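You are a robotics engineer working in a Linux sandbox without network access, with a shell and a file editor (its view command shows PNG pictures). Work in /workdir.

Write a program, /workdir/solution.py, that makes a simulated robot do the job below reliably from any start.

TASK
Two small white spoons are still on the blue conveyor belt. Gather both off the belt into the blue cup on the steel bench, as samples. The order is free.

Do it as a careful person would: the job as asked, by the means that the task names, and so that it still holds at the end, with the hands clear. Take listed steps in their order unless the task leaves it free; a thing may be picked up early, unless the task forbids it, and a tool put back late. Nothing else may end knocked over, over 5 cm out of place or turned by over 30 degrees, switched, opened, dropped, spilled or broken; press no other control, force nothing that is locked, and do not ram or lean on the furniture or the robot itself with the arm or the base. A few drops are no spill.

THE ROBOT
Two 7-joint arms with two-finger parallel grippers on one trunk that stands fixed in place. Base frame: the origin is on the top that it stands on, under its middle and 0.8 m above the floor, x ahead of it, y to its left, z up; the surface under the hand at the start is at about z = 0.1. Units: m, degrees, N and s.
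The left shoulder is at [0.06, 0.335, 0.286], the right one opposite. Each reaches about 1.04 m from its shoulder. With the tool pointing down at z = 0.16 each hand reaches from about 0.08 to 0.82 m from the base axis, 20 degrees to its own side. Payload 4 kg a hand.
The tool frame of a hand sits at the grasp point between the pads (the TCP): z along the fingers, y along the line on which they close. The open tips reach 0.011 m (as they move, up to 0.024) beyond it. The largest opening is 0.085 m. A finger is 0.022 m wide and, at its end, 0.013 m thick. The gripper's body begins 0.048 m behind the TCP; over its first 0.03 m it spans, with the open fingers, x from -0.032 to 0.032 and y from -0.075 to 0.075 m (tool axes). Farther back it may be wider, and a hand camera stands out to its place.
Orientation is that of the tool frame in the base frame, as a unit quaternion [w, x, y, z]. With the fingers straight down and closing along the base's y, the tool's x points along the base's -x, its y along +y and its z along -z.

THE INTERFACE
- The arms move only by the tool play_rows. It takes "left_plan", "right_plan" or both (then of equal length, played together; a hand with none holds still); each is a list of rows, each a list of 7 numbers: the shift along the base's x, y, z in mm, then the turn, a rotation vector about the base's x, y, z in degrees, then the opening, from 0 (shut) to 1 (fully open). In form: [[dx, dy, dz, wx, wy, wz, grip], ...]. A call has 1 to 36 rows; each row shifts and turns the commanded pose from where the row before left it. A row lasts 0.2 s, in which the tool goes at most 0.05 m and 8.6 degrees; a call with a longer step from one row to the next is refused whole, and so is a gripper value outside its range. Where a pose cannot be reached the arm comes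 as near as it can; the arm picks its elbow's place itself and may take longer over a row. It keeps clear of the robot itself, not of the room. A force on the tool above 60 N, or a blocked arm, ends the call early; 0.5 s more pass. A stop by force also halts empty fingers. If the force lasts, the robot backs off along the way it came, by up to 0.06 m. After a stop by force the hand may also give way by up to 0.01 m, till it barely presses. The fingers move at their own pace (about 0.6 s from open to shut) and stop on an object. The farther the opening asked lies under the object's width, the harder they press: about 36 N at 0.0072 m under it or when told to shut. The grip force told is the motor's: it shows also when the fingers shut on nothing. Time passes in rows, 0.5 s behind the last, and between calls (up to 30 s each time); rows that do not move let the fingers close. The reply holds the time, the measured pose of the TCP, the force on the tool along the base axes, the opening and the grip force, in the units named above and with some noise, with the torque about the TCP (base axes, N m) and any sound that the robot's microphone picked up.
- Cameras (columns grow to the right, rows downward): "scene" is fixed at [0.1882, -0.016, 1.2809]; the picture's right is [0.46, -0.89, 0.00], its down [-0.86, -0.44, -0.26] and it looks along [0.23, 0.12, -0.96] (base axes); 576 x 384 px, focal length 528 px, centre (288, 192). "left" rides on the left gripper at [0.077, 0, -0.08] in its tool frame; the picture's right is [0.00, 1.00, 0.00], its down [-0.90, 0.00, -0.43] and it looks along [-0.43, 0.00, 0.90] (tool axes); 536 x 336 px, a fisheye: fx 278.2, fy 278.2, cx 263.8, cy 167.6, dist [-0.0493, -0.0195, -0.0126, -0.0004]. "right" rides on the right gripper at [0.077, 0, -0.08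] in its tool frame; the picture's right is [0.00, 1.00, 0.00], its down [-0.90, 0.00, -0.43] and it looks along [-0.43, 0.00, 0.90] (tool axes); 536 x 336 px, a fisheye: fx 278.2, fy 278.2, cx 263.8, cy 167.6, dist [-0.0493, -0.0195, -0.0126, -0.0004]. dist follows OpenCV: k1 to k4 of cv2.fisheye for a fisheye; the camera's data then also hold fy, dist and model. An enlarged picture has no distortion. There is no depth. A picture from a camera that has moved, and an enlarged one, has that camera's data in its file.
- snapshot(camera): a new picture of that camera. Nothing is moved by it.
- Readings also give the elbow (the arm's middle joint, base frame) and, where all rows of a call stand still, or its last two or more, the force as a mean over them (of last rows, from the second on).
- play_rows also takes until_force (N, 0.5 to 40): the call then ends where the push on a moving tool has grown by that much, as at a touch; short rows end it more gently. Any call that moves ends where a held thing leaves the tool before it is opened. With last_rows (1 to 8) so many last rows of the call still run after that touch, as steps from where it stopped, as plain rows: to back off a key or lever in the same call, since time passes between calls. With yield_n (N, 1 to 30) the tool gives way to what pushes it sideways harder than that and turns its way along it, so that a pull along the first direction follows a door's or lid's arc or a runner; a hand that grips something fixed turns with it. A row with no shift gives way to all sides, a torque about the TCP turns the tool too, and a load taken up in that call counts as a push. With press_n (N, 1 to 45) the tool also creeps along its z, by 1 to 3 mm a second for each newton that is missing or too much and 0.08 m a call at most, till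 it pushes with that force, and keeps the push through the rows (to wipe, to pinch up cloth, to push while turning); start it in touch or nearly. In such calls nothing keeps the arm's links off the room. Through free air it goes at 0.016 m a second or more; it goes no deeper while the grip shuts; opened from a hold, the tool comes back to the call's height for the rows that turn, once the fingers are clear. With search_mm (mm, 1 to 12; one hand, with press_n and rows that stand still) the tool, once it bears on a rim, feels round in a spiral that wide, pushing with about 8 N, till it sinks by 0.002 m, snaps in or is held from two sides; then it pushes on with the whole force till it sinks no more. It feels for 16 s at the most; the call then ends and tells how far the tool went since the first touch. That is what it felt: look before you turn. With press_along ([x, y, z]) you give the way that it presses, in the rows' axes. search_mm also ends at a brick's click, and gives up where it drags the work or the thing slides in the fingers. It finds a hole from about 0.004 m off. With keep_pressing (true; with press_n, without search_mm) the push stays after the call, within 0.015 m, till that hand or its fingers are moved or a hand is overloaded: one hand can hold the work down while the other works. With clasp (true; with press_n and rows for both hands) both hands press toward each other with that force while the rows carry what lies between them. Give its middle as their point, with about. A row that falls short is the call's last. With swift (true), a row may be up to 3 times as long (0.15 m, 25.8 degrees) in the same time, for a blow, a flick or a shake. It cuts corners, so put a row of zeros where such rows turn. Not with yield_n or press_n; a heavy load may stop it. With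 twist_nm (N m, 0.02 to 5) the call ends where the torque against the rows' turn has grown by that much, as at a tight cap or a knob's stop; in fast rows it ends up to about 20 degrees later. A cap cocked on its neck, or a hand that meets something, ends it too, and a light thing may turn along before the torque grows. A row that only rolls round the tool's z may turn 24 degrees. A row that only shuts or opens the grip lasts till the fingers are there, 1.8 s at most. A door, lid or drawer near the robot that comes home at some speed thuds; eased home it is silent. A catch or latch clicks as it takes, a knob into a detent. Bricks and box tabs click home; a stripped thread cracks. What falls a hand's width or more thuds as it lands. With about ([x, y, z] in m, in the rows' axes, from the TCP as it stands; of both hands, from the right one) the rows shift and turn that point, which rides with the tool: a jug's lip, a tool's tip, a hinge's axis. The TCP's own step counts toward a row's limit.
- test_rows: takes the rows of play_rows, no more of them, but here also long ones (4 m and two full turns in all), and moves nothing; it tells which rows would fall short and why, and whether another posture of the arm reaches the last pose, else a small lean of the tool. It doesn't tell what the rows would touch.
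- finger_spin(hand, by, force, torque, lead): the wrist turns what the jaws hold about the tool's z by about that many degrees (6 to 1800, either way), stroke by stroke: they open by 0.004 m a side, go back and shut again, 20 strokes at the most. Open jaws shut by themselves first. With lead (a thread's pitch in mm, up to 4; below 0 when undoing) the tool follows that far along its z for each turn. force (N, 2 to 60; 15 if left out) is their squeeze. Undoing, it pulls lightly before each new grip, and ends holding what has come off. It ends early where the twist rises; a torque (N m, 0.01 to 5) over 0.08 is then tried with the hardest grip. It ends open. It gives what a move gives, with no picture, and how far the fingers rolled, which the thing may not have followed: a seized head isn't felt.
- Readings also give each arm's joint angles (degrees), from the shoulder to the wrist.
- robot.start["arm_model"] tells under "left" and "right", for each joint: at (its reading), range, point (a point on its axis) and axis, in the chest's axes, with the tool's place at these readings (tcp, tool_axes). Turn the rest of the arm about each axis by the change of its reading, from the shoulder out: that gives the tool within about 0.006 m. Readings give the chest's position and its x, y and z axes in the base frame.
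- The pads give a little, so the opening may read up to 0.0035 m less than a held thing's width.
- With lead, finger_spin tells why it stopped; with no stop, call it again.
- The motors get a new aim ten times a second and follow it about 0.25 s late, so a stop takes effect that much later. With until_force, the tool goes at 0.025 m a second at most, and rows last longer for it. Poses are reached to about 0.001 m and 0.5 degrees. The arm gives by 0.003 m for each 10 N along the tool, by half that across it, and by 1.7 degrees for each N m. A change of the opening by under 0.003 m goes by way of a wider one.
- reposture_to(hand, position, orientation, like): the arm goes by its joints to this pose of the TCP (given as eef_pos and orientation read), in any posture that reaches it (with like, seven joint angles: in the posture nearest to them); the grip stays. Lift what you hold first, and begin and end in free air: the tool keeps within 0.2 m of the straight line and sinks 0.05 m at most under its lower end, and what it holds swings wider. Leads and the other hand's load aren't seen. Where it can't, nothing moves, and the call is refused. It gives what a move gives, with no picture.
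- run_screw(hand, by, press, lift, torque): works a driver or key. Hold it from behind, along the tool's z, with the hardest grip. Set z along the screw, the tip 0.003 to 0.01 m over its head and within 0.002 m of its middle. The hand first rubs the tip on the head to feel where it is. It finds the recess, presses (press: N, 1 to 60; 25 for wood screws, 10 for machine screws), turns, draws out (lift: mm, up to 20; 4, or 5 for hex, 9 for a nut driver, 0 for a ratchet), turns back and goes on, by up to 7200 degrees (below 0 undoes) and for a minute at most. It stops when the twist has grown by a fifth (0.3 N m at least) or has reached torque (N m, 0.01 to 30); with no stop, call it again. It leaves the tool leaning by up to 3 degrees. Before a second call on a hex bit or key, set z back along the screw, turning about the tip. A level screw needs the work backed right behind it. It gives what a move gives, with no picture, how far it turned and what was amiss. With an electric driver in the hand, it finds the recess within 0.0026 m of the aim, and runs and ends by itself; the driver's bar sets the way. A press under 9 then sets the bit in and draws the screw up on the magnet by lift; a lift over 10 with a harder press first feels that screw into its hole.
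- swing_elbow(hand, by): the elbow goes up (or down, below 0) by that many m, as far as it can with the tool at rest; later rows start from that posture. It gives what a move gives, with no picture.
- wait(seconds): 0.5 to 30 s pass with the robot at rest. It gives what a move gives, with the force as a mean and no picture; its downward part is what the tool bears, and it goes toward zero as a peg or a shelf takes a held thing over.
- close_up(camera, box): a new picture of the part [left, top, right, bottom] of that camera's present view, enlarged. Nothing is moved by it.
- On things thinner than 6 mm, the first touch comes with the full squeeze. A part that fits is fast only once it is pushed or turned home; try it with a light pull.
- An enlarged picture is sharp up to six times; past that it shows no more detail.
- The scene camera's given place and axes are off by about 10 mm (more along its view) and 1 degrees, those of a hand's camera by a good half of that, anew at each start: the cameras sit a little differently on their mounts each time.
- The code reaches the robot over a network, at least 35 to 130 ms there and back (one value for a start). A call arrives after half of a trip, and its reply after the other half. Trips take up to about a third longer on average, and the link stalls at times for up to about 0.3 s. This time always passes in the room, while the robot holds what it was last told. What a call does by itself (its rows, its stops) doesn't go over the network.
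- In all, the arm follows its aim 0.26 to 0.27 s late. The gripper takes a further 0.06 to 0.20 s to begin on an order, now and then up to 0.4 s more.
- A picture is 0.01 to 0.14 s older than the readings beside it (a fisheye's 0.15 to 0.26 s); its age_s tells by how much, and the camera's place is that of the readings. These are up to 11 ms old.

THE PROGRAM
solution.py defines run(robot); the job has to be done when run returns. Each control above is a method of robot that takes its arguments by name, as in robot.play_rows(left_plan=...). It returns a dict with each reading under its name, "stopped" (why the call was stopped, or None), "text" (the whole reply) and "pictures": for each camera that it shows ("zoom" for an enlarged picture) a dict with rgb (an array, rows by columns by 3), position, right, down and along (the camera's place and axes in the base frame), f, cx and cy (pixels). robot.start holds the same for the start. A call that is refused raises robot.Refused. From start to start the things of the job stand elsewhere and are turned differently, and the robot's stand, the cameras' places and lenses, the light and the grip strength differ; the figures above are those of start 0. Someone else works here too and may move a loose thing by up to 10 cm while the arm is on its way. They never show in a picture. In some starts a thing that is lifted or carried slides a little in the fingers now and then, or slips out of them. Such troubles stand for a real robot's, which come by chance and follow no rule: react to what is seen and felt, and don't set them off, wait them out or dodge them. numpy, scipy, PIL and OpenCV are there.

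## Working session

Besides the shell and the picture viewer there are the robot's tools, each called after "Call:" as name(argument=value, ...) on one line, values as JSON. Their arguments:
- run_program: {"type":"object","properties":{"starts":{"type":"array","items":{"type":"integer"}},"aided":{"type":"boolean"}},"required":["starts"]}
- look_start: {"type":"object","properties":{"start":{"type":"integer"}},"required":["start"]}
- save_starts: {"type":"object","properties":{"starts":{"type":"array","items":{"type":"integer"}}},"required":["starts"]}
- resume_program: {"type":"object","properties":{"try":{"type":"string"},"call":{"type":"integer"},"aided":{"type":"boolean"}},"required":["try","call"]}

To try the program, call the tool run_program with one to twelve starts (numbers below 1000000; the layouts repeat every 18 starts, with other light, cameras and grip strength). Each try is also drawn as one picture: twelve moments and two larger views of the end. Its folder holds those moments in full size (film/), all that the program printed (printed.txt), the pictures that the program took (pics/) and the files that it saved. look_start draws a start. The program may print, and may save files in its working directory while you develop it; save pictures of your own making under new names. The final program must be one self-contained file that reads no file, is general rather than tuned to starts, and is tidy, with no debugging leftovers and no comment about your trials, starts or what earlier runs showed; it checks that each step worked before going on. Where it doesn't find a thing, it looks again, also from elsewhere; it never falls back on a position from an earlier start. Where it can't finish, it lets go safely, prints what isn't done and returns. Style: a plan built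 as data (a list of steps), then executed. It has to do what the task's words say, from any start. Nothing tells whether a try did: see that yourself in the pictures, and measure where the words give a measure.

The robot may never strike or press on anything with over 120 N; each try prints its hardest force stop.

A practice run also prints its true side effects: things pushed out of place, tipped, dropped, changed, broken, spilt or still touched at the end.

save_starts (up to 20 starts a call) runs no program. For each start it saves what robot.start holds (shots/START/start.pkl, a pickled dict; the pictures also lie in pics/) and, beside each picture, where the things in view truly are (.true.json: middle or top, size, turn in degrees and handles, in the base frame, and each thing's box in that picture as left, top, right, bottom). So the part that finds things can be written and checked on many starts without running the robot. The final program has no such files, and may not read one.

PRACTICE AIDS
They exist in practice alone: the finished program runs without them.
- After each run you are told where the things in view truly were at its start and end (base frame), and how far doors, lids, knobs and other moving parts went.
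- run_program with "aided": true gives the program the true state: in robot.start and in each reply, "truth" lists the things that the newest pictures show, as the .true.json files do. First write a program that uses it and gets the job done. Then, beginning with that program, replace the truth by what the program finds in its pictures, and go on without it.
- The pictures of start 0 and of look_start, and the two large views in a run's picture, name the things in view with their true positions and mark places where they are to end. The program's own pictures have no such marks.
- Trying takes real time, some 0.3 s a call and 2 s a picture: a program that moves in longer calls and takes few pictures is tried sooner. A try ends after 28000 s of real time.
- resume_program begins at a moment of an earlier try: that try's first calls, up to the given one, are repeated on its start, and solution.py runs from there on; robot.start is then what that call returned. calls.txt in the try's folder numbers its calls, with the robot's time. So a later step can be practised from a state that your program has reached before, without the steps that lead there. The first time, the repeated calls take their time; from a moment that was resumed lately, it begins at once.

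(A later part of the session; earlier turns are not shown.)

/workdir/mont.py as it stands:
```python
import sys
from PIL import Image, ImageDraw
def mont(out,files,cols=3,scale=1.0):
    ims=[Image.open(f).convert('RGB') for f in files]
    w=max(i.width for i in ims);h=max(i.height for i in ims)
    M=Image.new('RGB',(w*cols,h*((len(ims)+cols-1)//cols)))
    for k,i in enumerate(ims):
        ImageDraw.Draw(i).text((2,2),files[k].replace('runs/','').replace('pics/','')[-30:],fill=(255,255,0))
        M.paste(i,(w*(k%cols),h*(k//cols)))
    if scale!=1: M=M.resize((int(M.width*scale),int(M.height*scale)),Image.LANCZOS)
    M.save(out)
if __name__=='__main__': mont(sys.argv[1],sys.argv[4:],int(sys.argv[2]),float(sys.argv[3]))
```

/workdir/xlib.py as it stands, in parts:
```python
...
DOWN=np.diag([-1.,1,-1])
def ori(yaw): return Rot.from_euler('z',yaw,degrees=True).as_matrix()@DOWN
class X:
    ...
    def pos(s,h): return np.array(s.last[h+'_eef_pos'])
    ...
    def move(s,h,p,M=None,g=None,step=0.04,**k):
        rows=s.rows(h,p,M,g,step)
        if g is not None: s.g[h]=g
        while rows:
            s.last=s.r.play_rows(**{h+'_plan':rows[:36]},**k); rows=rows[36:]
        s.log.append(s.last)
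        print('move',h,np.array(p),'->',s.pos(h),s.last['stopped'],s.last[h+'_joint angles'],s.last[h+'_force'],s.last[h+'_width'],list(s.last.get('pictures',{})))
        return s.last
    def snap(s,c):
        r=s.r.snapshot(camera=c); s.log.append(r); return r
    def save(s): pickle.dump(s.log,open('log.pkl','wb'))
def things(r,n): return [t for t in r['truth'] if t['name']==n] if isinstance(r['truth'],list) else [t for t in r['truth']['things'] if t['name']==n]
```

View /workdir/m.png

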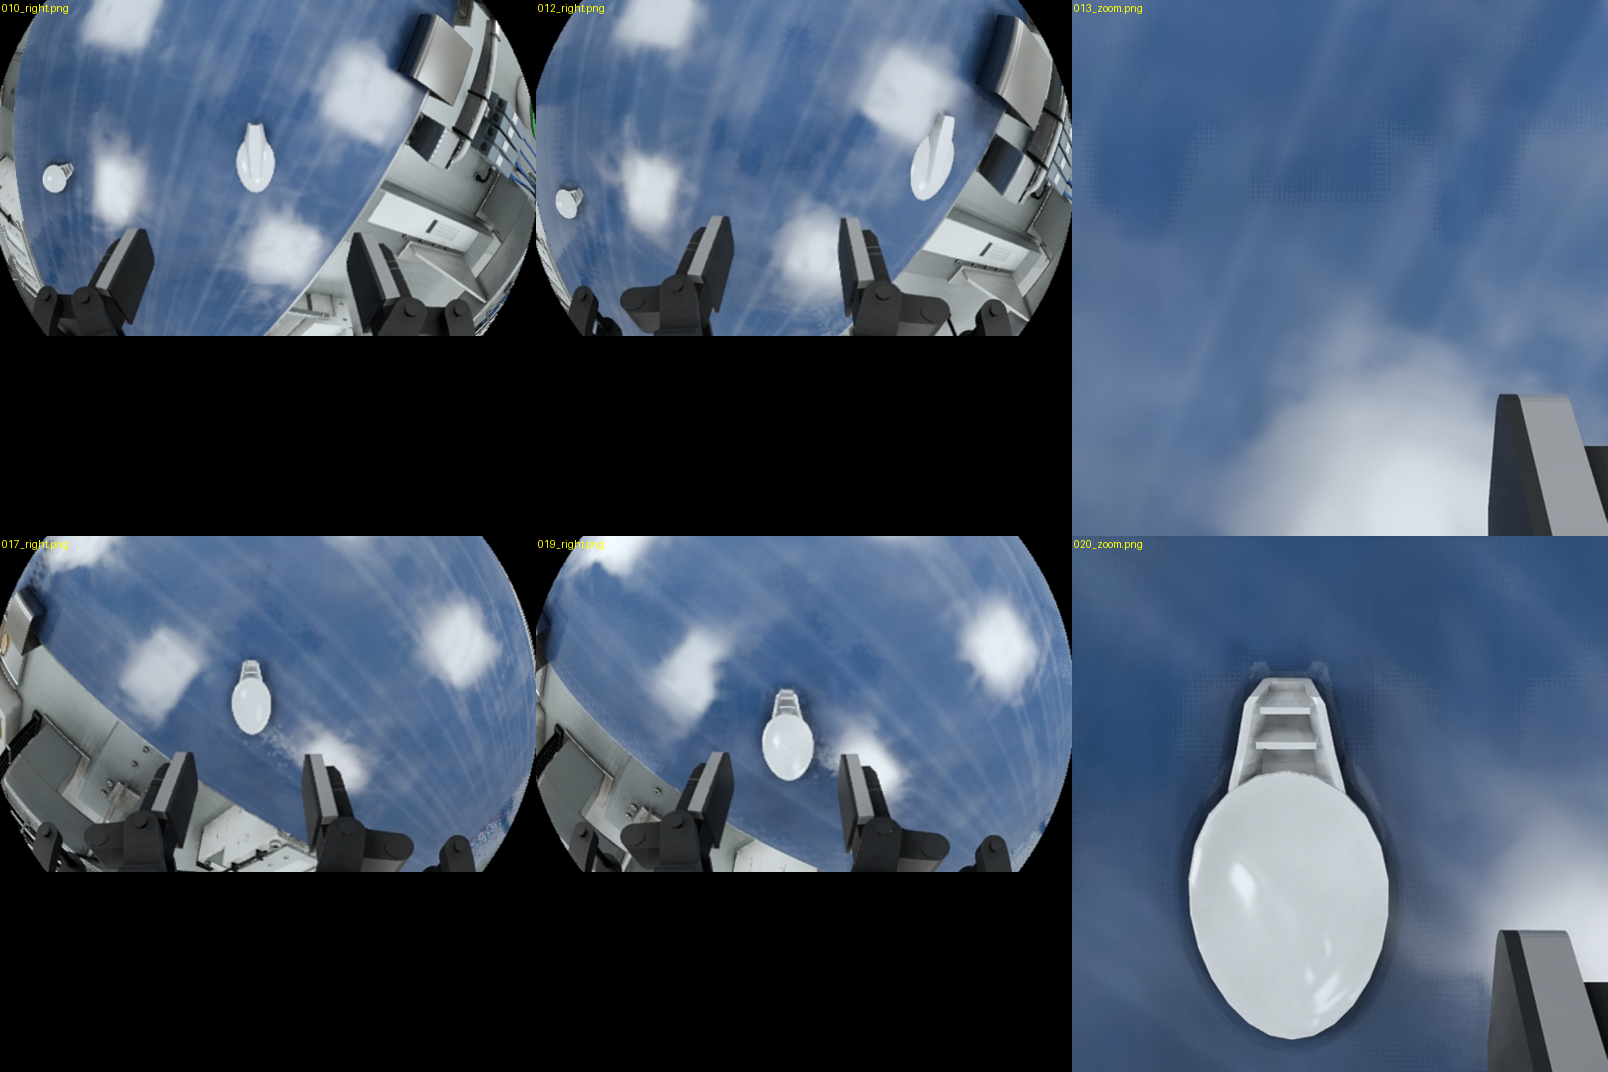

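```bash
cd /workdir; cat xlib.py > solution.py; cat >> solution.py <<'E'
def run(robot):
    x=X(robot); h='right'
    def show(tag,r): 
        x.last=r; x.log.append(r)
        print(tag,r['time_s'],x.pos(h),r['stopped'],r[h+'_force'],r[h+'_width'],r[h+'_gripper_force'],[ (k,v) for k,v in r.items() if 'sound' in k or 'hear' in k])
    def tr(): 
        r=x.snap('right'); print([(t['name'],t['centre'],t['yaw'],t['tilt']) for t in r['truth'] if t['name'] in('plastic spoon','sample cup')]); return r
    cup=np.array(things(robot.start,'sample cup')[0]['centre'])
    x.move('left',[0.3,0.5,0.45],ori(0))
    for t in things(robot.start,'plastic spoon'):
        c=np.array(t['centre'])
        for k in range(2):
            yaw=(t['yaw']+150)%180-150
            x.move(h,c+[0,0,0.05],ori(yaw),g=0.5)
            show('wait',robot.wait(seconds=0.5)); show('wait',robot.wait(seconds=1))
            show('still',robot.play_rows(right_plan=[[0,0,0,0,0,0,0.5]]))
            t=min(things(tr(),'plastic spoon'),key=lambda t:np.linalg.norm(t['centre']-c)); 
            if np.linalg.norm(t['centre']-c)<0.003: break
            c=np.array(t['centre'])
        a=np.radians(t['yaw']); b=c+0.006*np.array([np.cos(a),np.sin(a),0])
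        x.move(h,[b[0],b[1],0.132],ori(yaw))
        r=robot.play_rows(right_plan=[[0,0,-1.5,0,0,0,0.5]]*12,until_force=3); show('touch',r); print(r['text'])
        show('wait',robot.wait(seconds=0.5))
        show('up',robot.play_rows(right_plan=[[0,0,1.5,0,0,0,0.5]]))
        tr()
        show('shut',robot.play_rows(right_plan=[[0,0,0,0,0,0,0]])); x.g[h]=0
        tr()
        x.move(h,x.pos(h)+[0,0,0.04],step=0.02); tr()
        x.move(h,x.pos(h)+[0,0,0.06])
        x.move(h,[cup[0],cup[1],0.22],ori(0)); r=tr()
        cup=np.array(things(r,'sample cup')[0]['centre'])
        x.move(h,[cup[0],cup[1],0.11]); r=tr()
        cup=np.array(things(r,'sample cup')[0]['centre'])
        x.move(h,[cup[0],cup[1],0.06],step=0.005,until_force=3); tr()
        x.snap('scene')
        show('open',robot.play_rows(right_plan=[[0,0,0,0,0,0,0.42]])); x.g[h]=0.42; print(x.last['text']); tr()
        x.move(h,[cup[0],cup[1],0.12]); r=tr()
        x.move(h,[cup[0],cup[1],0.22]); r=tr()
    x.save()
E
```

```text
(no output)
```

Call:
run_program(starts=[10], aided=true)

```text
start 10: the program ran to its end; ended at 55 s after 57 calls; force stops 0; side effects: none; picture: runs/004_start10/film.png
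truly, at the start (base frame, m): plastic spoon middle [0.538, -0.038, 0.103], turned 22.0 degrees; sample cup middle [0.139, 0.217, 0.028], turned 28.0 degrees; plastic spoon middle [0.538, -0.117, 0.103], turned -26.0 degrees; encoder arm middle [0.331, 0.081, 0.129], turned to -0.0 degrees (shut 0.0, open 100.0); measuring wheel middle [0.315, 0.044, 0.132], turned to -0.0 degrees (shut 0.0, open 360.0); sensor cable middle [0.642, -0.453, 0.14]; scorched spoon middle [0.329, -0.395, 0.007], turned -93.0 degrees; tub lid middle [0.3, 0.355, 0.056], turned -90.0 degrees; catch tray middle [0.254, -0.121, 0.025], turned -90.0 degrees; pressure knob middle [0.5, 0.484, 0.232], turned to 180.0 degrees (shut 0.0, open 180.0); inspection dish middle [0.295, -0.425, 0.008], turned -90.0 degrees; batch tub middle [0.3, 0.355, 0.029], turned -90.0 degrees; sensor cable middle [0.805, -0.463, 0.14]; main switch middle [0.321, -0.555, 0.082], turned to 90.0 degrees (shut 0.0, open 90.0); scorched spoon middle [0.264, -0.456, 0.007], turned 86.0 degrees
truly, at the end (base frame, m): plastic spoon middle [0.538, -0.041, 0.103], turned 22.0 degrees; sample cup middle [0.139, 0.217, 0.028], turned 28.0 degrees; plastic spoon middle [0.133, 0.221, 0.007], turned 12.0 degrees; encoder arm middle [0.331, 0.081, 0.129], turned to -0.0 degrees (shut 0.0, open 100.0); measuring wheel middle [0.315, 0.044, 0.132], turned to -0.0 degrees (shut 0.0, open 360.0); tub lid middle [0.3, 0.355, 0.056], turned -90.0 degrees; batch tub middle [0.3, 0.355, 0.029], turned -90.0 degrees; pressure knob middle [0.5, 0.484, 0.232], turned to 180.0 degrees (shut 0.0, open 180.0); air shut-off valve middle [0.5, 0.55, 0.231], turned to 90.0 degrees (shut 0.0, open 90.0); tare key middle [0.162, 0.457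, 0.036], slid to -0.0 (shut 0.0, open 0.002); bench scale middle [0.23, 0.5, 0.021], turned -90.0 degrees; sample tray middle [0.0, 0.5, 0.006], turned -90.0 degrees; spray bottle trigger middle [0.518, 0.734, 0.225], turned to -0.0 degrees (shut 0.0, open 20.0); catch tray middle [0.254, -0.121, 0.025], turned -90.0 degrees
truly, parts that move: encoder arm turns from 0 (shut) to 100 (open) degrees: -0 at the start, -0 to -0 on the way, -0 at the end; measuring wheel turns from 0 (shut) to 360 (open) degrees: -0 at the start, -0 to -0 on the way, -0 at the end; pressure knob turns from 0 (shut) to 180 (open) degrees: 180 at the start, 180 to 180 on the way, 180 at the end; main switch turns from 0 (shut) to 90 (open) degrees: 90 at the start, 90 to 90 on the way, 90 at the end; air shut-off valve turns from 0 (shut) to 90 (open) degrees: 90 at the start, 90 to 90 on the way, 90 at the end; spray bottle trigger turns from 0 (shut) to 20 (open) degrees: -0 at the start, -0 to -0 on the way, -0 at the end; front pusher slides from 0 (shut) to 60 (open) mm: 0 at the start, 0 to 0 on the way, 0 at the end; tare key slides from 0 (shut) to 2 (open) mm: -0 at the start, -0 to -0 on the way, -0 at the end
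right [0.139 0.217 0.22 ] -> [0.1387 0.2164 0.2175] None [58.0, 46.1, -50.6, 69.3, 34.5, 79.6, 74.9] [0.0, 0.3, 0.0] 0.0259 []
[('plastic spoon', [0.538, -0.041, 0.103], 22.0, 180), ('sample cup', [0.139, 0.217, 0.028], 28.0, 0), ('plastic spoon', [0.132, 0.216, 0.197], 1.0, 1)]
move right [0.139 0.217 0.11 ] -> [0.1396 0.217  0.1137] None [58.2, 52.2, -46.6, 78.2, 39.0, 66.1, 70.9] [-0.1, 0.3, 0.5] 0.0259 []
[('plastic spoon', [0.538, -0.041, 0.103], 22.0, 180), ('sample cup', [0.139, 0.217, 0.028], 28.0, 0), ('plastic spoon', [0.133, 0.217, 0.092], 1.0, 1)]
move right [0.139 0.217 0.06 ] -> [0.1371 0.2177 0.0586] None [59.4, 56.4, -43.9, 80.7, 41.9, 59.9, 68.6] [0.2, 0.5, 0.1] 0.0259 []
[('plastic spoon', [0.538, -0.041, 0.103], 22.0, 180), ('sample cup', [0.139, 0.217, 0.028], 28.0, 0), ('plastic spoon', [0.131, 0.217, 0.038], 1.0, 1)]
open 52.3 [0.1372 0.2178 0.0588] None [0.2, 0.4, -0.3] 0.0357 0.0 []
time_s: 52.3
left_eef_pos: [0.3002, 0.4986, 0.4464]
left_orientation: [0.0, 0.0, 1.0, 0.0]
left_force: [-0.3, -0.5, 0.2]
left_mean force: [0.12, -0.04, 0.25]
left_wrist_torque: [0.01, 0.02, 0.02]
left_width: 0.0854
left_gripper_force: 0.2
left_joint angles: [71.7, -29.7, 61.8, 84.6, 27.4, 108.4, 175.9]
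left_elbow: [0.0023, 0.5257, 0.6543]
right_eef_pos: [0.1372, 0.2178, 0.0588]
right_orientation: [0.0, -0.003, 1.0, -0.001]
right_force: [0.2, 0.4, -0.3]
right_mean force: [-0.24, 0.05, 0.0]
right_wrist_torque: [-0.02, 0.0, -0.01]
right_width: 0.0357
right_gripper_force: 0.0
right_joint angles: [59.4, 56.4, -43.9, 80.7, 41.8, 59.9, 68.6]
right_elbow: [0.2415, -0.0329, 0.5228]
right joints allow a turn about the tool's z of: [20.0, -120.0]
chest position: [-0.0001, -0.0, 0.2857]
chest axes: [[1.0, 0.0, 0.0], [0.0, 1.0, 0.0], [0.0, 0.0, 1.0]]
[('plastic spoon', [0.538, -0.041, 0.103], 22.0, 180), ('sample cup', [0.139, 0.217, 0.028], 28.0, 0), ('plastic spoon', [0.133, 0.221, 0.007], 12.0, 0)]
move right [0.139 0.217 0.12 ] -> [0.1397 0.2166 0.1186] None [58.2, 51.7, -46.5, 78.0, 38.3, 66.5, 71.3] [-0.6, -0.3, 0.2] 0.0357 []
[('plastic spoon', [0.538, -0.041, 0.103], 22.0, 180), ('sample cup', [0.139, 0.217, 0.028], 28.0, 0), ('plastic spoon', [0.133, 0.221, 0.007], 12.0, 0)]
move right [0.139 0.217 0.22 ] -> [0.1397 0.2171 0.2195] None [58.0, 45.9, -50.2, 69.1, 34.1, 79.6, 75.4] [1.1, -0.2, -0.4] 0.0357 []
[('plastic spoon', [0.538, -0.041, 0.103], 22.0, 180), ('sample cup', [0.139, 0.217, 0.028], 28.0, 0), ('plastic spoon', [0.133, 0.221, 0.007], 12.0, 0)]
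```

```bash
cd /workdir; grep -v "^left_\|^chest\|^right_\(wrist\|elbow\|joint\|orient\|width\|gripper\|eef\|force\)" runs/004_start10/printed.txt | head -70 | cut -c1-260; ls runs/004_start10/pics | grep png | tr '\n' ' '
```

```text
move left [0.3  0.5  0.45] -> [0.3002 0.4986 0.4465] None [71.7, -29.8, 61.8, 84.5, 27.3, 108.4, 175.9] [-0.1, -0.1, -0.1] 0.0854 []
move right [ 0.538 -0.038  0.153] -> [ 0.537  -0.0364  0.151 ] None [5.3, 54.4, -57.4, 73.1, 44.8, 75.8, 140.3] [0.4, -0.6, 0.1] 0.0432 []
wait 6.6 [ 0.5374 -0.0367  0.1522] None [0.6, -0.1, 0.0] 0.0432 0.1 []
wait 8.1 [ 0.5374 -0.0368  0.1521] None [0.6, 0.1, -0.2] 0.0432 0.1 []
still 8.9 [ 0.5374 -0.0367  0.1521] None [1.1, 0.4, -0.2] 0.0432 0.0 []
[('plastic spoon', [0.538, -0.038, 0.103], 22.0, 180), ('sample cup', [0.139, 0.217, 0.028], 28.0, 0), ('plastic spoon', [0.538, -0.117, 0.103], -26.0, 0)]
move right [ 0.5436 -0.0358  0.132 ] -> [ 0.5443 -0.0351  0.1329] None [5.8, 56.0, -56.3, 73.3, 46.2, 73.9, 140.0] [0.7, -0.1, 1.0] 0.0432 []
touch 12.2 [ 0.544  -0.0371  0.1223] stopped in row 10 (right hand): the force on the tool changed by as much as was asked; the commanded pose now lies on the row's line, as far along as the tool got [-0.1, -0.3, 0.7] 0.0432 0.0 []
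time_s: 12.2
right joints allow a turn about the tool's z of: [360.0, -40.0]
stopped in row 10 (right hand): the force on the tool changed by as much as was asked; the commanded pose now lies on the row's line, as far along as the tool got
wait 13.3 [ 0.5441 -0.037   0.1223] None [0.0, -0.1, 0.3] 0.0432 0.0 []
up 14.1 [ 0.5443 -0.0369  0.1231] None [-1.1, 0.6, -0.2] 0.0432 0.0 []
[('plastic spoon', [0.538, -0.038, 0.103], 22.0, 180), ('sample cup', [0.139, 0.217, 0.028], 28.0, 0), ('plastic spoon', [0.538, -0.117, 0.103], -26.0, 0)]
shut 15.3 [ 0.5454 -0.0359  0.1298] None [0.0, -0.5, 9.9] 0.0 11.9 []
[('plastic spoon', [0.539, -0.041, 0.103], 22.0, 180), ('sample cup', [0.139, 0.217, 0.028], 28.0, 0), ('plastic spoon', [0.538, -0.117, 0.103], -26.0, 0)]
move right [ 0.5454 -0.0359  0.1698] -> [ 0.5448 -0.0365  0.1428] stopped in row 3 (right hand): the held thing left the tool; the commanded pose is now the measured one [5.7, 55.0, -56.3, 72.8, 45.4, 74.7, 140.7] [-0.5, 0.4, 1.1] 0.0 []
[('plastic spoon', [0.538, -0.041, 0.103], 22.0, 180), ('sample cup', [0.139, 0.217, 0.028], 28.0, 0), ('plastic spoon', [0.538, -0.117, 0.103], -26.0, 0)]
move right [ 0.5448 -0.0365  0.2028] -> [ 0.5437 -0.0367  0.2036] None [6.1, 51.2, -58.0, 67.5, 42.2, 81.9, 143.4] [0.8, 0.5, 0.9] 0.0 []
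move right [0.139 0.217 0.22 ] -> [0.1391 0.2144 0.2181] None [58.1, 45.7, -49.9, 69.6, 33.8, 79.5, 75.3] [-0.1, 0.5, 0.1] 0.0 []
[('plastic spoon', [0.538, -0.041, 0.103], 22.0, 180), ('sample cup', [0.139, 0.217, 0.028], 28.0, 0), ('plastic spoon', [0.538, -0.117, 0.103], -26.0, 0)]
move right [0.139 0.217 0.11 ] -> [0.1403 0.2192 0.1105] None [58.2, 52.9, -46.9, 77.7, 39.4, 66.3, 70.9] [-0.5, 0.3, -0.9] 0.0 []
[('plastic spoon', [0.538, -0.041, 0.103], 22.0, 180), ('sample cup', [0.139, 0.217, 0.028], 28.0, 0), ('plastic spoon', [0.538, -0.117, 0.103], -26.0, 0)]
move right [0.139 0.217 0.06 ] -> [0.1394 0.2169 0.0606] None [58.9, 56.4, -44.4, 80.7, 42.1, 60.3, 68.8] [-0.9, 0.1, 0.2] 0.0 []
[('plastic spoon', [0.538, -0.041, 0.103], 22.0, 180), ('sample cup', [0.139, 0.217, 0.028], 28.0, 0), ('plastic spoon', [0.538, -0.117, 0.103], -26.0, 0)]
open 25.9 [0.1394 0.2168 0.0608] None [0.9, 1.1, 0.3] 0.036 0.0 []
time_s: 25.9
right_mean force: [0.01, -0.16, 0.06]
right joints allow a turn about the tool's z of: [20.0, -120.0]
[('plastic spoon', [0.538, -0.041, 0.103], 22.0, 180), ('sample cup', [0.139, 0.217, 0.028], 28.0, 0), ('plastic spoon', [0.538, -0.117, 0.103], -26.0, 0)]
move right [0.139 0.217 0.12 ] -> [0.1392 0.2177 0.1216] None [58.2, 51.7, -46.9, 77.5, 38.4, 67.0, 70.9] [-0.8, -0.2, 0.0] 0.036 []
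[('plastic spoon', [0.538, -0.041, 0.103], 22.0, 180), ('sample cup', [0.139, 0.217, 0.028], 28.0, 0), ('plastic spoon', [0.538, -0.117, 0.103], -26.0, 0)]
move right [0.139 0.217 0.22 ] -> [0.1397 0.218  0.2192] None [58.3, 45.8, -49.6, 68.8, 33.7, 79.6, 75.3] [0.1, 0.4, 0.7] 0.036 []
[('plastic spoon', [0.538, -0.041, 0.103], 22.0, 180), ('sample cup', [0.139, 0.217, 0.028], 28.0, 0), ('plastic spoon', [0.538, -0.117, 0.103], -26.0, 0)]
move right [ 0.538 -0.117  0.153] -> [ 0.5371 -0.1174  0.1528] None [-1.0, 45.1, -45.8, 82.9, 33.9, 66.2, 104.3] [0.3, 0.4, -0.8] 0.043 []
wait 32.9 [ 0.5367 -0.1175  0.1528] None [0.6, 0.6, 0.3] 0.043 0.0 []
wait 34.4 [ 0.5367 -0.1175  0.1528] None [0.3, -0.6, 0.1] 0.043 0.2 []
still 35.2 [ 0.5367 -0.1175  0.1528] None [0.3, 0.8, 0.6] 0.043 0.1 []
[('plastic spoon', [0.538, -0.041, 0.103], 22.0, 180), ('sample cup', [0.139, 0.217, 0.028], 28.0, 0), ('plastic spoon', [0.538, -0.117, 0.103], -26.0, 0)]
move right [ 0.5434 -0.1196  0.132 ] -> [ 0.5434 -0.1195  0.1324] None [-1.1, 47.4, -45.7, 83.2, 35.9, 64.5, 103.0] [-0.5, -0.3, 0.3] 0.043 []
touch 38.3 [ 0.5436 -0.1198  0.1222] stopped in row 8 (right hand): the force on the tool changed by as much as was asked; the commanded pose now lies on the row's line, as far along as the tool got [-0.2, -0.3, 1.0] 0.043 0.0 []
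time_s: 38.3
right joints allow a turn about the tool's z of: [350.0, -90.0]
stopped in row 8 (right hand): the force on the tool changed by as much as was asked; the commanded pose now lies on the row's line, as far along as the tool got
wait 39.4 [ 0.5437 -0.1196  0.1222] None [0.2, -0.3, 0.1] 0.043 0.1 []
up 40.2 [ 0.5438 -0.1195  0.1233] None [-0.1, -0.4, 0.0] 0.043 0.0 []
[('plastic spoon', [0.538, -0.041, 0.103], 22.0, 180), ('sample cup', [0.139, 0.217, 0.028], 28.0, 0), ('plastic spoon', [0.538, -0.117, 0.103], -26.0, 0)]
shut 41.2 [ 0.544  -0.1194  0.1238] None [0.1, -0.2, 1.6] 0.0258 21.8 []
[('plastic spoon', [0.538, -0.041, 0.103], 22.0, 180), ('sample cup', [0.139, 0.217, 0.028], 28.0, 0), ('plastic spoon', [0.538, -0.117, 0.103], -25.0, 1)]
move right [ 0.544  -0.1194  0.1638] -> [ 0.5439 -0.1207  0.1636] None [-1.7, 45.2, -46.9, 81.0, 34.1, 68.2, 104.6] [0.5, 0.2, 0.2] 0.0258 []
[('plastic spoon', [0.538, -0.041, 0.103], 22.0, 180), ('sample cup', [0.139, 0.217, 0.028], 28.0, 0), ('plastic spoon', [0.538, -0.118, 0.142], -25.0, 1)]
move right [ 0.5439 -0.1207  0.2236] -> [ 0.5444 -0.12    0.2245] None [-1.7, 41.9, -48.7, 74.6, 30.9, 76.9, 107.7] [-1.2, 0.0, -0.3] 0.0259 []
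move right [0.139 0.217 0.22 ] -> [0.1387 0.2164 0.2175] None [58.0, 46.1, -50.6, 69.3, 34.5, 79.6, 74.9] [0.0, 0.3, 0.0] 0.0259 []
[('plastic spoon', [0.538, -0.041, 0.103], 22.0, 180), ('sample cup', [0.139, 0.217, 0.028], 28.0, 0), ('plastic spoon', [0.132, 0.216, 0.197], 1.0, 1)]
move right [0.139 0.217 0.11 ] -> [0.1396 0.217  0.1137] None [58.2, 52.2, -46.6, 78.2, 39.0, 66.1, 70.9] [-0.1, 0.3, 0.5] 0.0259 []
[('plastic spoon', [0.538, -0.041, 0.103], 22.0, 180), ('sample cup', [0.139, 0.217, 0.028], 28.0, 0), ('plastic spoon', [0.133, 0.217, 0.092], 1.0, 1)]
move right [0.139 0.217 0.06 ] -> [0.1371 0.2177 0.0586] None [59.4, 56.4, -43.9, 80.7, 41.9, 59.9, 68.6] [0.2, 0.5, 0.1] 0.0259 []
[('plastic spoon', [0.538, -0.041, 0.103], 22.0, 180), ('sample cup', [0.139, 0.217, 0.028], 28.0, 0), ('plastic spoon', [0.131, 0.217, 0.038], 1.0, 1)]
open 52.3 [0.1372 0.2178 0.0588] None [0.2, 0.4, -0.3] 0.0357 0.0 []
time_s: 52.3
right_mean force: [-0.24, 0.05, 0.0]
right joints allow a turn about the tool's z of: [20.0, -120.0]
[('plastic spoon', [0.538, -0.041, 0.103], 22.0, 180), ('sample cup', [0.139, 0.217, 0.028], 28.0, 0), ('plastic spoon', [0.133, 0.221, 0.007], 12.0, 0)]
move right [0.139 0.217 0.12 ] -> [0.1397 0.2166 0.1186] None [58.2, 51.7, -46.5, 78.0, 38.3, 66.5, 71.3] [-0.6, -0.3, 0.2] 0.0357 []
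[('plastic spoon', [0.538, -0.041, 0.103], 22.0, 180), ('sample cup', [0.139, 0.217, 0.028], 28.0, 0), ('plastic spoon', [0.133, 0.221, 0.007], 12.0, 0)]
move right [0.139 0.217 0.22 ] -> [0.1397 0.2171 0.2195] None [58.0, 45.9, -50.2, 69.1, 34.1, 79.6, 75.4] [1.1, -0.2, -0.4] 0.0357 []
[('plastic spoon', [0.538, -0.041, 0.103], 22.0, 180), ('sample cup', [0.139, 0.217, 0.028], 28.0, 0), ('plastic spoon', [0.133, 0.221, 0.007], 12.0, 0)]
000_left.png 000_right.png 000_scene.png 007_right.png 013_right.png 015_right.png 017_right.png 021_right.png 023_right.png 026_right.png 027_scene.png 029_right.png 031_right.png 033_right.png 039_right.png 045_right.png 047_right.png 049_right.png 053_right.png 055_right.png 058_right.png 059_scene.png 061_right.png 063_right.png 065_right.png 
```

```bash
cd /workdir/runs/004_start10/pics; python3 /workdir/mont.py /workdir/m.png 3 1 013_right.png 015_right.png 017_right.png 045_right.png 047_right.png 049_right.png 055_right.png 058_right.png 063_right.png
```

```text
(no output)
```

View /workdir/m.png

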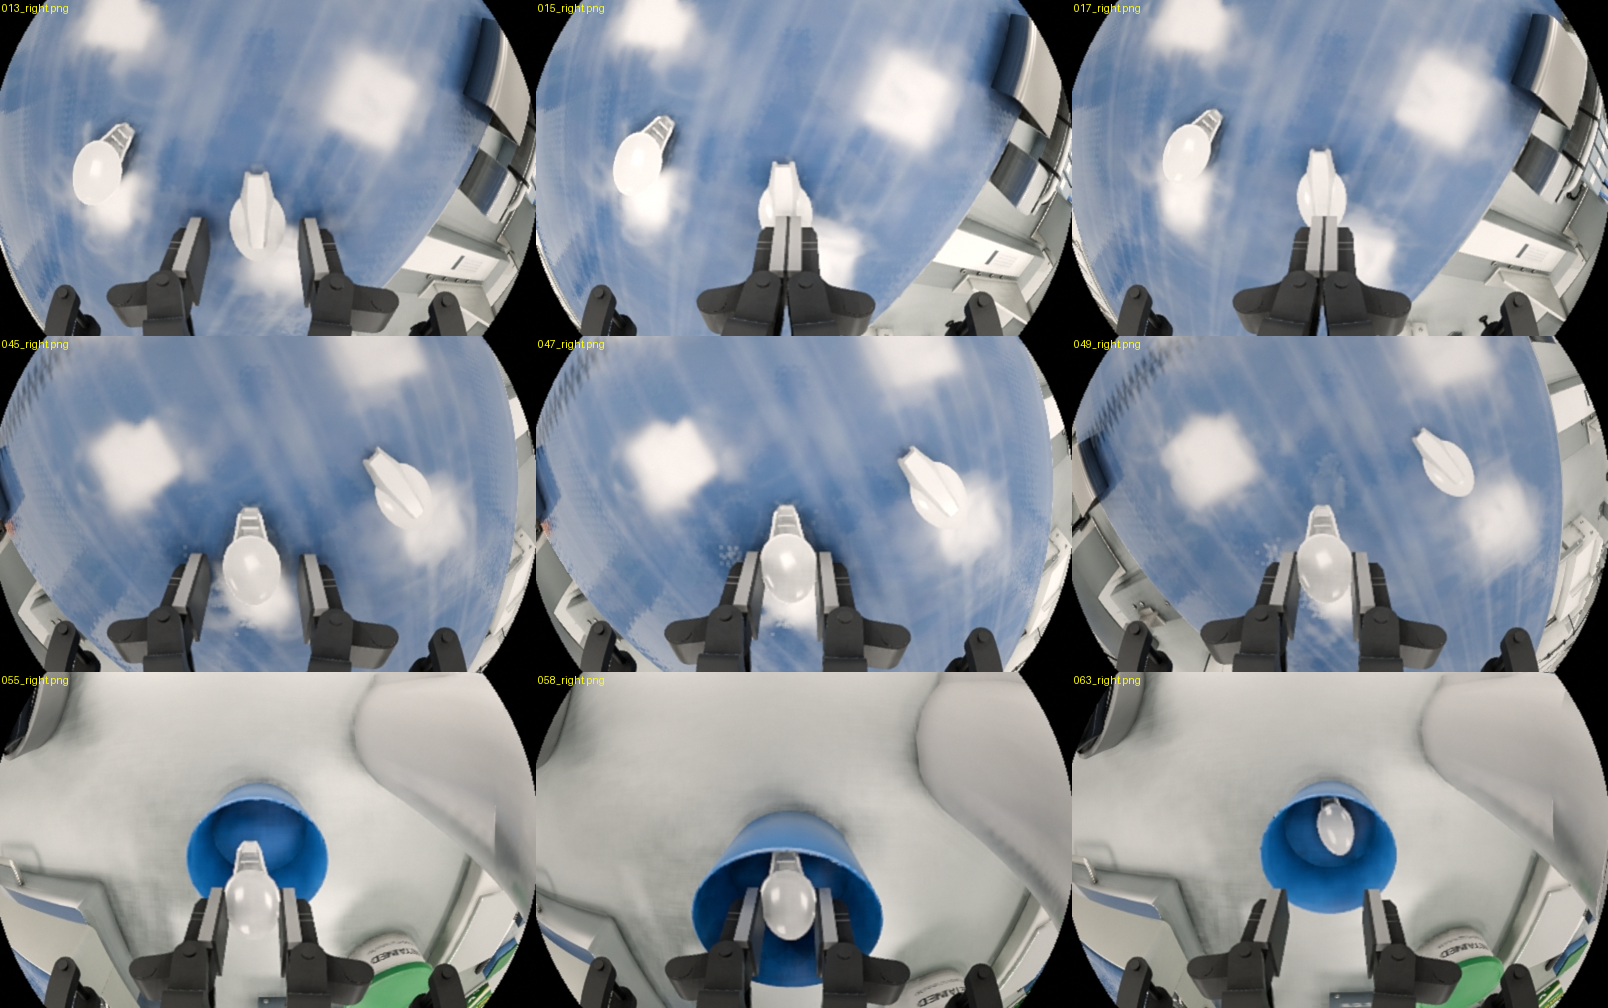

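```bash
cd /workdir; cat >> xlib.py <<'E'
def proj(p,P):
    d=np.asarray(P,float)-p['position']; x,y,z=d@p['right'],d@p['down'],d@p['along']
    if p.get('model')=='fisheye':
        r=np.hypot(x,y); t=np.arctan2(r,z); k=p['dist']; td=t*(1+k[0]*t**2+k[1]*t**4+k[2]*t**6+k[3]*t**8)
        return np.stack([p['cx']+p['f']*td*x/r,p['cy']+p['fy']*td*y/r],-1)
    return np.stack([p['cx']+p['f']*x/z,p['cy']+p['f']*y/z],-1)
E
cat xlib.py > solution.py; cat >> solution.py <<'E'
def run(robot):
    x=X(robot); h='right'
    def show(tag,r): 
        x.last=r; x.log.append(r)
        print(tag,r['time_s'],x.pos(h),r['stopped'],r[h+'_force'],r[h+'_width'],r[h+'_gripper_force'],[(t['centre'],t['yaw'],t['tilt']) for t in things(r,'plastic spoon') if abs(t['tilt'])>90])
    def spoon(): return [t for t in things(x.snap('right'),'plastic spoon') if abs(t['tilt'])>90][0]
    x.move('left',[0.3,0.5,0.45],ori(0))
    t=spoon(); c=np.array(t['centre'])
    for yaw in (t['yaw']-90,t['yaw']):
        M=Rot.from_euler('z',yaw,degrees=True).as_matrix()@Rot.from_euler('y',-15,degrees=True).as_matrix()@DOWN
        a=np.radians(yaw); u=np.array([np.cos(a),np.sin(a),0])
        x.move(h,c-0.05*u+[0,0,0.08],M,g=1); x.move(h,c-0.05*u+[0,0,0.025],M,g=1)
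        t=spoon(); c=np.array(t['centre']); p=x.log[-1]['pictures']['right']; uv=proj(p,c)
        robot.close_up(camera='right',box=[int(uv[0]-50),int(uv[1]-50),int(uv[0]+50),int(uv[1]+50)])
        x.move(h,c-0.05*u+[0,0,0.08],M,g=1)
    for off,dz,g in [(0.006,0,0),(0.006,-1.5,0),(0.006,0,0.26),(0.006,1.0,0.26),(-0.012,1.0,0),(-0.012,0,0),(-0.018,1.0,0),(-0.018,2.0,0)]:
        print('---',off,dz,g)
        t=spoon(); c=np.array(t['centre']); yaw=t['yaw']
        a=np.radians(t['yaw']); b=c+off*np.array([np.cos(a),np.sin(a),0])
        x.move(h,[b[0],b[1],0.135],ori(yaw),g=0.45)
        x.move(h,[b[0],b[1],0.130],ori(yaw),g=0.45)
        r=robot.play_rows(right_plan=[[0,0,-1.5,0,0,0,0.45]]*12,until_force=3); show('touch',r)
        show('up',robot.play_rows(right_plan=[[0,0,dz,0,0,0,0.45]]))
        show('shut',robot.play_rows(right_plan=[[0,0,0,0,0,0,g]])); x.g[h]=g
        show('lift',robot.play_rows(right_plan=[[0,0,5,0,0,0,g]]*4)); x.snap('right')
        x.move(h,x.pos(h)*[1,1,0]+[0,0,0.126],step=0.005)
        show('open',robot.play_rows(right_plan=[[0,0,0,0,0,0,0.45]])); x.g[h]=0.45
        x.move(h,x.pos(h)+[0,0,0.02])
    x.save()
E
```

```text
(no output)
```

Call:
run_program(starts=[10], aided=true)

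```text
start 10: the program ran to its end; ended at 97 s after 100 calls; force stops 0; side effects: none; picture: runs/005_start10/film.png
truly, at the start (base frame, m): plastic spoon middle [0.538, -0.038, 0.103], turned 22.0 degrees; sample cup middle [0.139, 0.217, 0.028], turned 28.0 degrees; plastic spoon middle [0.538, -0.117, 0.103], turned -26.0 degrees; encoder arm middle [0.331, 0.081, 0.129], turned to -0.0 degrees (shut 0.0, open 100.0); measuring wheel middle [0.315, 0.044, 0.132], turned to -0.0 degrees (shut 0.0, open 360.0); sensor cable middle [0.642, -0.453, 0.14]; scorched spoon middle [0.329, -0.395, 0.007], turned -93.0 degrees; tub lid middle [0.3, 0.355, 0.056], turned -90.0 degrees; catch tray middle [0.254, -0.121, 0.025], turned -90.0 degrees; pressure knob middle [0.5, 0.484, 0.232], turned to 180.0 degrees (shut 0.0, open 180.0); inspection dish middle [0.295, -0.425, 0.008], turned -90.0 degrees; batch tub middle [0.3, 0.355, 0.029], turned -90.0 degrees; sensor cable middle [0.805, -0.463, 0.14]; main switch middle [0.321, -0.555, 0.082], turned to 90.0 degrees (shut 0.0, open 90.0); scorched spoon middle [0.264, -0.456, 0.007], turned 86.0 degrees
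truly, at the end (base frame, m): plastic spoon middle [0.529, -0.018, 0.103], turned 23.0 degrees; sample cup middle [0.139, 0.217, 0.028], turned 28.0 degrees; plastic spoon middle [0.538, -0.117, 0.103], turned -26.0 degrees; measuring wheel middle [0.315, 0.044, 0.132], turned to -0.0 degrees (shut 0.0, open 360.0); encoder arm middle [0.331, 0.081, 0.129], turned to -0.0 degrees (shut 0.0, open 100.0); pressure knob middle [0.5, 0.484, 0.232], turned to 180.0 degrees (shut 0.0, open 180.0); catch tray middle [0.254, -0.121, 0.025], turned -90.0 degrees; air shut-off valve middle [0.5, 0.55, 0.231], turned to 90.0 degrees (shut 0.0, open 90.0); reject tray middle [0.85, 0.102, 0.02], turned -90.0 degrees; front pusher middle [0.8, 0.218, 0.072], slid to 0.0 (shut 0.0, open 0.06); spray bottle trigger middle [0.518, 0.734, 0.225], turned to -0.0 degrees (shut 0.0, open 20.0); tub lid middle [0.3, 0.355, 0.056], turned -90.0 degrees; sensor cable middle [0.811, 0.264, 0.125]; valve cable middle [0.733, 0.33, 0.088]; bench scale middle [0.23, 0.5, 0.021], turned -90.0 degrees; tare key middle [0.162, 0.457, 0.036], slid to -0.0 (shut 0.0, open 0.002)
truly, parts that move: encoder arm turns from 0 (shut) to 100 (open) degrees: -0 at the start, -0 to -0 on the way, -0 at the end; measuring wheel turns from 0 (shut) to 360 (open) degrees: -0 at the start, -0 to -0 on the way, -0 at the end; pressure knob turns from 0 (shut) to 180 (open) degrees: 180 at the start, 180 to 180 on the way, 180 at the end; main switch turns from 0 (shut) to 90 (open) degrees: 90 at the start, 90 to 90 on the way, 90 at the end; air shut-off valve turns from 0 (shut) to 90 (open) degrees: 90 at the start, 90 to 90 on the way, 90 at the end; spray bottle trigger turns from 0 (shut) to 20 (open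) degrees: -0 at the start, -0 to -0 on the way, -0 at the end; front pusher slides from 0 (shut) to 60 (open) mm: 0 at the start, 0 to 0 on the way, 0 at the end; tare key slides from 0 (shut) to 2 (open) mm: -0 at the start, -0 to -0 on the way, -0 at the end
53.9, -55.7, 78.5, 45.0, 71.0, 142.2] [0.9, 0.9, 0.4] 0.0386 []
touch 79.9 [ 0.5131 -0.0267  0.1226] stopped in row 7 (right hand): the force on the tool changed by as much as was asked; the commanded pose now lies on the row's line, as far along as the tool got [0.8, 0.0, 0.6] 0.0386 0.0 [([0.529, -0.019, 0.103], 28.0, 180)]
up 80.7 [ 0.513  -0.0268  0.1239] None [-0.1, -0.6, -0.1] 0.0386 0.2 [([0.529, -0.019, 0.103], 28.0, 180)]
shut 81.8 [ 0.514  -0.0259  0.1298] None [0.6, 0.0, 9.9] 0.0 12.4 [([0.532, -0.019, 0.103], 26.0, 179)]
lift 83.1 [ 0.5137 -0.0266  0.1345] stopped in row 4 (right hand): the held thing left the tool; the commanded pose is now the measured one [-0.1, -0.8, 0.2] 0.0 16.2 [([0.53, -0.02, 0.103], 26.0, 180)]
move right [ 0.5137 -0.0266  0.126 ] -> [ 0.5137 -0.0266  0.13  ] None [6.7, 53.7, -55.5, 78.7, 44.9, 70.8, 142.1] [-0.7, -1.1, 7.6] 0.0 []
open 85.8 [ 0.5134 -0.0267  0.1301] None [0.1, 0.0, -0.1] 0.0379 0.1 [([0.533, -0.026, 0.103], 27.0, 180)]
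move right [ 0.5134 -0.0267  0.1501] -> [ 0.513  -0.0266  0.1457] None [6.6, 52.6, -56.1, 77.5, 43.8, 72.7, 142.9] [0.1, 0.2, -0.5] 0.0379 []
--- -0.018 2.0 0
move right [ 0.517  -0.0342  0.135 ] -> [ 0.5168 -0.0337  0.1355] None [5.8, 53.2, -55.6, 78.4, 44.3, 71.4, 142.9] [0.2, 0.0, -0.8] 0.0379 []
move right [ 0.517  -0.0342  0.13  ] -> [ 0.5168 -0.0341  0.1301] None [5.3, 53.3, -55.5, 79.4, 44.5, 69.9, 142.2] [-0.4, 0.7, -0.3] 0.0379 []
touch 90.3 [ 0.5165 -0.0352  0.1228] stopped in row 7 (right hand): the force on the tool changed by as much as was asked; the commanded pose now lies on the row's line, as far along as the tool got [-0.1, 0.2, 0.2] 0.0379 0.2 [([0.533, -0.026, 0.103], 27.0, 180)]
up 91.1 [ 0.5182 -0.0351  0.1248] None [-0.3, 0.6, 0.7] 0.0379 0.1 [([0.533, -0.026, 0.103], 27.0, 180)]
shut 92.5 [ 0.5195 -0.0341  0.13  ] None [-0.2, -0.8, 7.5] 0.0 12.2 [([0.534, -0.024, 0.103], 27.0, 179)]
lift 93.9 [ 0.5173 -0.0351  0.1347] stopped in row 4 (right hand): the held thing left the tool; the commanded pose is now the measured one [0.2, 0.1, 0.4] 0.0 18.1 [([0.532, -0.025, 0.103], 27.0, 180)]
move right [ 0.5173 -0.0351  0.126 ] -> [ 0.5177 -0.0347  0.1299] None [5.2, 53.2, -55.3, 79.5, 44.4, 69.7, 142.3] [0.4, -0.6, 5.6] 0.0 []
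open 96.5 [ 0.5177 -0.0346  0.1299] None [-0.2, 1.3, 0.8] 0.0383 0.1 [([0.529, -0.018, 0.103], 23.0, 180)]
move right [ 0.5177 -0.0346  0.1499] -> [ 0.5173 -0.0352  0.1466] None [5.0, 52.0, -56.0, 78.5, 43.3, 71.5, 143.0] [0.7, -0.5, 0.2] 0.0383 []
```

```bash
cd /workdir; d=$(ls -d runs/* | tail -1); grep -v "^move" $d/printed.txt | cut -c1-220; python3 mont.py m.png 2 1 $d/pics/*zoom.png
```

```text
--- 0.006 0 0
touch 17.2 [ 0.5438 -0.036   0.1226] stopped in row 7 (right hand): the force on the tool changed by as much as was asked; the commanded pose now lies on the row's line, as far along as the tool got [0.2, 0.0, 0.0] 0.038
up 18.0 [ 0.5439 -0.0358  0.1227] None [0.4, -0.6, 0.6] 0.0388 0.0 [([0.538, -0.038, 0.103], 22.0, 180)]
shut 19.6 [ 0.5451 -0.0342  0.1298] None [-0.2, 0.2, 11.2] 0.0001 12.4 [([0.538, -0.038, 0.103], 23.0, 180)]
lift 20.9 [ 0.5435 -0.0359  0.1327] stopped in row 4 (right hand): the held thing left the tool; the commanded pose is now the measured one [-0.3, 0.4, -0.7] 0.0001 18.1 [([0.537, -0.039, 0.103], 23.0, 180)]
open 23.5 [ 0.5439 -0.0353  0.1301] None [-0.6, -0.8, -0.2] 0.038 0.1 [([0.537, -0.038, 0.103], 23.0, 180)]
--- 0.006 -1.5 0
touch 27.9 [ 0.5417 -0.0349  0.123 ] stopped in row 7 (right hand): the force on the tool changed by as much as was asked; the commanded pose now lies on the row's line, as far along as the tool got [-0.4, -0.2, 0.2] 0.0
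up 28.6 [ 0.5417 -0.0348  0.1228] None [-0.5, -1.1, 3.5] 0.038 0.8 [([0.537, -0.038, 0.103], 23.0, 180)]
shut 29.8 [ 0.5427 -0.0337  0.1287] None [0.1, -1.3, 12.6] 0.0074 22.0 [([0.537, -0.036, 0.103], 24.0, 180)]
lift 31.3 [ 0.5416 -0.036   0.1334] stopped in row 4 (right hand): the held thing left the tool; the commanded pose is now the measured one [-0.4, -0.5, 0.9] 0.0 17.0 [([0.537, -0.037, 0.103], 24.0, 180)]
open 34.0 [ 0.5416 -0.0362  0.1302] None [0.3, 0.6, 1.0] 0.0379 0.1 [([0.535, -0.033, 0.103], 24.0, 180)]
--- 0.006 0 0.26
touch 38.5 [ 0.5401 -0.0304  0.1228] stopped in row 8 (right hand): the force on the tool changed by as much as was asked; the commanded pose now lies on the row's line, as far along as the tool got [-0.9, 0.2, 0.2] 0.03
up 39.3 [ 0.5402 -0.0304  0.1228] None [0.4, 0.3, 1.0] 0.0379 0.0 [([0.535, -0.033, 0.103], 24.0, 180)]
shut 40.9 [ 0.5407 -0.0298  0.1259] stopped in row 1 (right hand): the held thing left the tool; the commanded pose is now the measured one [-0.7, 0.9, 0.1] 0.0215 0.1 [([0.535, -0.032, 0.103], 24.0, 180)]
lift 42.2 [ 0.5408 -0.0299  0.1469] None [1.0, -1.7, -0.8] 0.0215 0.0 [([0.535, -0.032, 0.103], 24.0, 180)]
open 44.9 [ 0.5407 -0.0299  0.1258] None [0.5, -0.1, 0.4] 0.0386 0.2 [([0.535, -0.032, 0.103], 24.0, 180)]
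--- 0.006 1.0 0.26
touch 49.4 [ 0.5412 -0.0298  0.1227] stopped in row 8 (right hand): the force on the tool changed by as much as was asked; the commanded pose now lies on the row's line, as far along as the tool got [-0.3, -0.3, 1.5] 0.0
up 50.2 [ 0.541  -0.0298  0.1235] None [-1.0, 0.7, 0.5] 0.0386 0.1 [([0.535, -0.032, 0.103], 24.0, 180)]
shut 51.6 [ 0.5412 -0.0291  0.125 ] None [-0.5, -0.6, 2.6] 0.0212 2.8 [([0.535, -0.032, 0.103], 24.0, 180)]
lift 52.6 [ 0.5405 -0.0295  0.1286] stopped in row 3 (right hand): the held thing left the tool; the commanded pose is now the measured one [-0.3, -0.2, 0.5] 0.0251 0.1 [([0.535, -0.032, 0.103], 24.0, 180)]
open 54.6 [ 0.541  -0.0297  0.1255] None [-0.2, -0.5, -0.7] 0.0378 0.0 [([0.535, -0.032, 0.103], 24.0, 180)]
--- -0.012 1.0 0
touch 58.9 [ 0.5242 -0.0362  0.1227] stopped in row 7 (right hand): the force on the tool changed by as much as was asked; the commanded pose now lies on the row's line, as far along as the tool got [0.0, -0.3, 0.3] 0.03
up 59.7 [ 0.5248 -0.037   0.1236] None [0.5, -0.9, 0.0] 0.0378 0.0 [([0.535, -0.032, 0.103], 24.0, 180)]
shut 60.9 [ 0.5248 -0.0355  0.1296] None [-1.5, -0.8, 9.3] 0.0065 20.9 [([0.535, -0.031, 0.103], 24.0, 180)]
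lift 62.1 [ 0.5239 -0.0368  0.1325] stopped in row 4 (right hand): the held thing left the tool; the commanded pose is now the measured one [0.0, -0.6, 0.4] 0.0 17.6 [([0.534, -0.031, 0.103], 25.0, 180)]
open 64.8 [ 0.5238 -0.0367  0.13  ] None [0.9, 0.3, -0.5] 0.0382 0.0 [([0.531, -0.023, 0.103], 24.0, 180)]
--- -0.012 0 0
touch 69.2 [ 0.5205 -0.0282  0.1228] stopped in row 7 (right hand): the force on the tool changed by as much as was asked; the commanded pose now lies on the row's line, as far along as the tool got [-0.9, 0.6, 0.3] 0.03
up 70.0 [ 0.5215 -0.0287  0.1228] None [0.7, -0.2, 0.8] 0.0382 0.0 [([0.531, -0.023, 0.103], 24.0, 180)]
shut 71.2 [ 0.5225 -0.0297  0.1278] None [-0.8, -3.8, 8.3] 0.0177 21.6 [([0.531, -0.022, 0.106], 26.0, 165)]
lift 72.5 [ 0.5204 -0.0285  0.1434] None [-0.2, -0.3, -0.3] 0.0177 22.0 [([0.528, -0.021, 0.122], 27.0, 163)]
open 75.6 [ 0.521  -0.0275  0.1286] None [-0.3, 0.4, 0.1] 0.0386 0.0 [([0.529, -0.019, 0.103], 28.0, 180)]
--- -0.018 1.0 0
touch 79.9 [ 0.5131 -0.0267  0.1226] stopped in row 7 (right hand): the force on the tool changed by as much as was asked; the commanded pose now lies on the row's line, as far along as the tool got [0.8, 0.0, 0.6] 0.038
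up 80.7 [ 0.513  -0.0268  0.1239] None [-0.1, -0.6, -0.1] 0.0386 0.2 [([0.529, -0.019, 0.103], 28.0, 180)]
shut 81.8 [ 0.514  -0.0259  0.1298] None [0.6, 0.0, 9.9] 0.0 12.4 [([0.532, -0.019, 0.103], 26.0, 179)]
lift 83.1 [ 0.5137 -0.0266  0.1345] stopped in row 4 (right hand): the held thing left the tool; the commanded pose is now the measured one [-0.1, -0.8, 0.2] 0.0 16.2 [([0.53, -0.02, 0.103], 26.0, 180)]
open 85.8 [ 0.5134 -0.0267  0.1301] None [0.1, 0.0, -0.1] 0.0379 0.1 [([0.533, -0.026, 0.103], 27.0, 180)]
--- -0.018 2.0 0
touch 90.3 [ 0.5165 -0.0352  0.1228] stopped in row 7 (right hand): the force on the tool changed by as much as was asked; the commanded pose now lies on the row's line, as far along as the tool got [-0.1, 0.2, 0.2] 0.03
up 91.1 [ 0.5182 -0.0351  0.1248] None [-0.3, 0.6, 0.7] 0.0379 0.1 [([0.533, -0.026, 0.103], 27.0, 180)]
shut 92.5 [ 0.5195 -0.0341  0.13  ] None [-0.2, -0.8, 7.5] 0.0 12.2 [([0.534, -0.024, 0.103], 27.0, 179)]
lift 93.9 [ 0.5173 -0.0351  0.1347] stopped in row 4 (right hand): the held thing left the tool; the commanded pose is now the measured one [0.2, 0.1, 0.4] 0.0 18.1 [([0.532, -0.025, 0.103], 27.0, 180)]
open 96.5 [ 0.5177 -0.0346  0.1299] None [-0.2, 1.3, 0.8] 0.0383 0.1 [([0.529, -0.018, 0.103], 23.0, 180)]
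```

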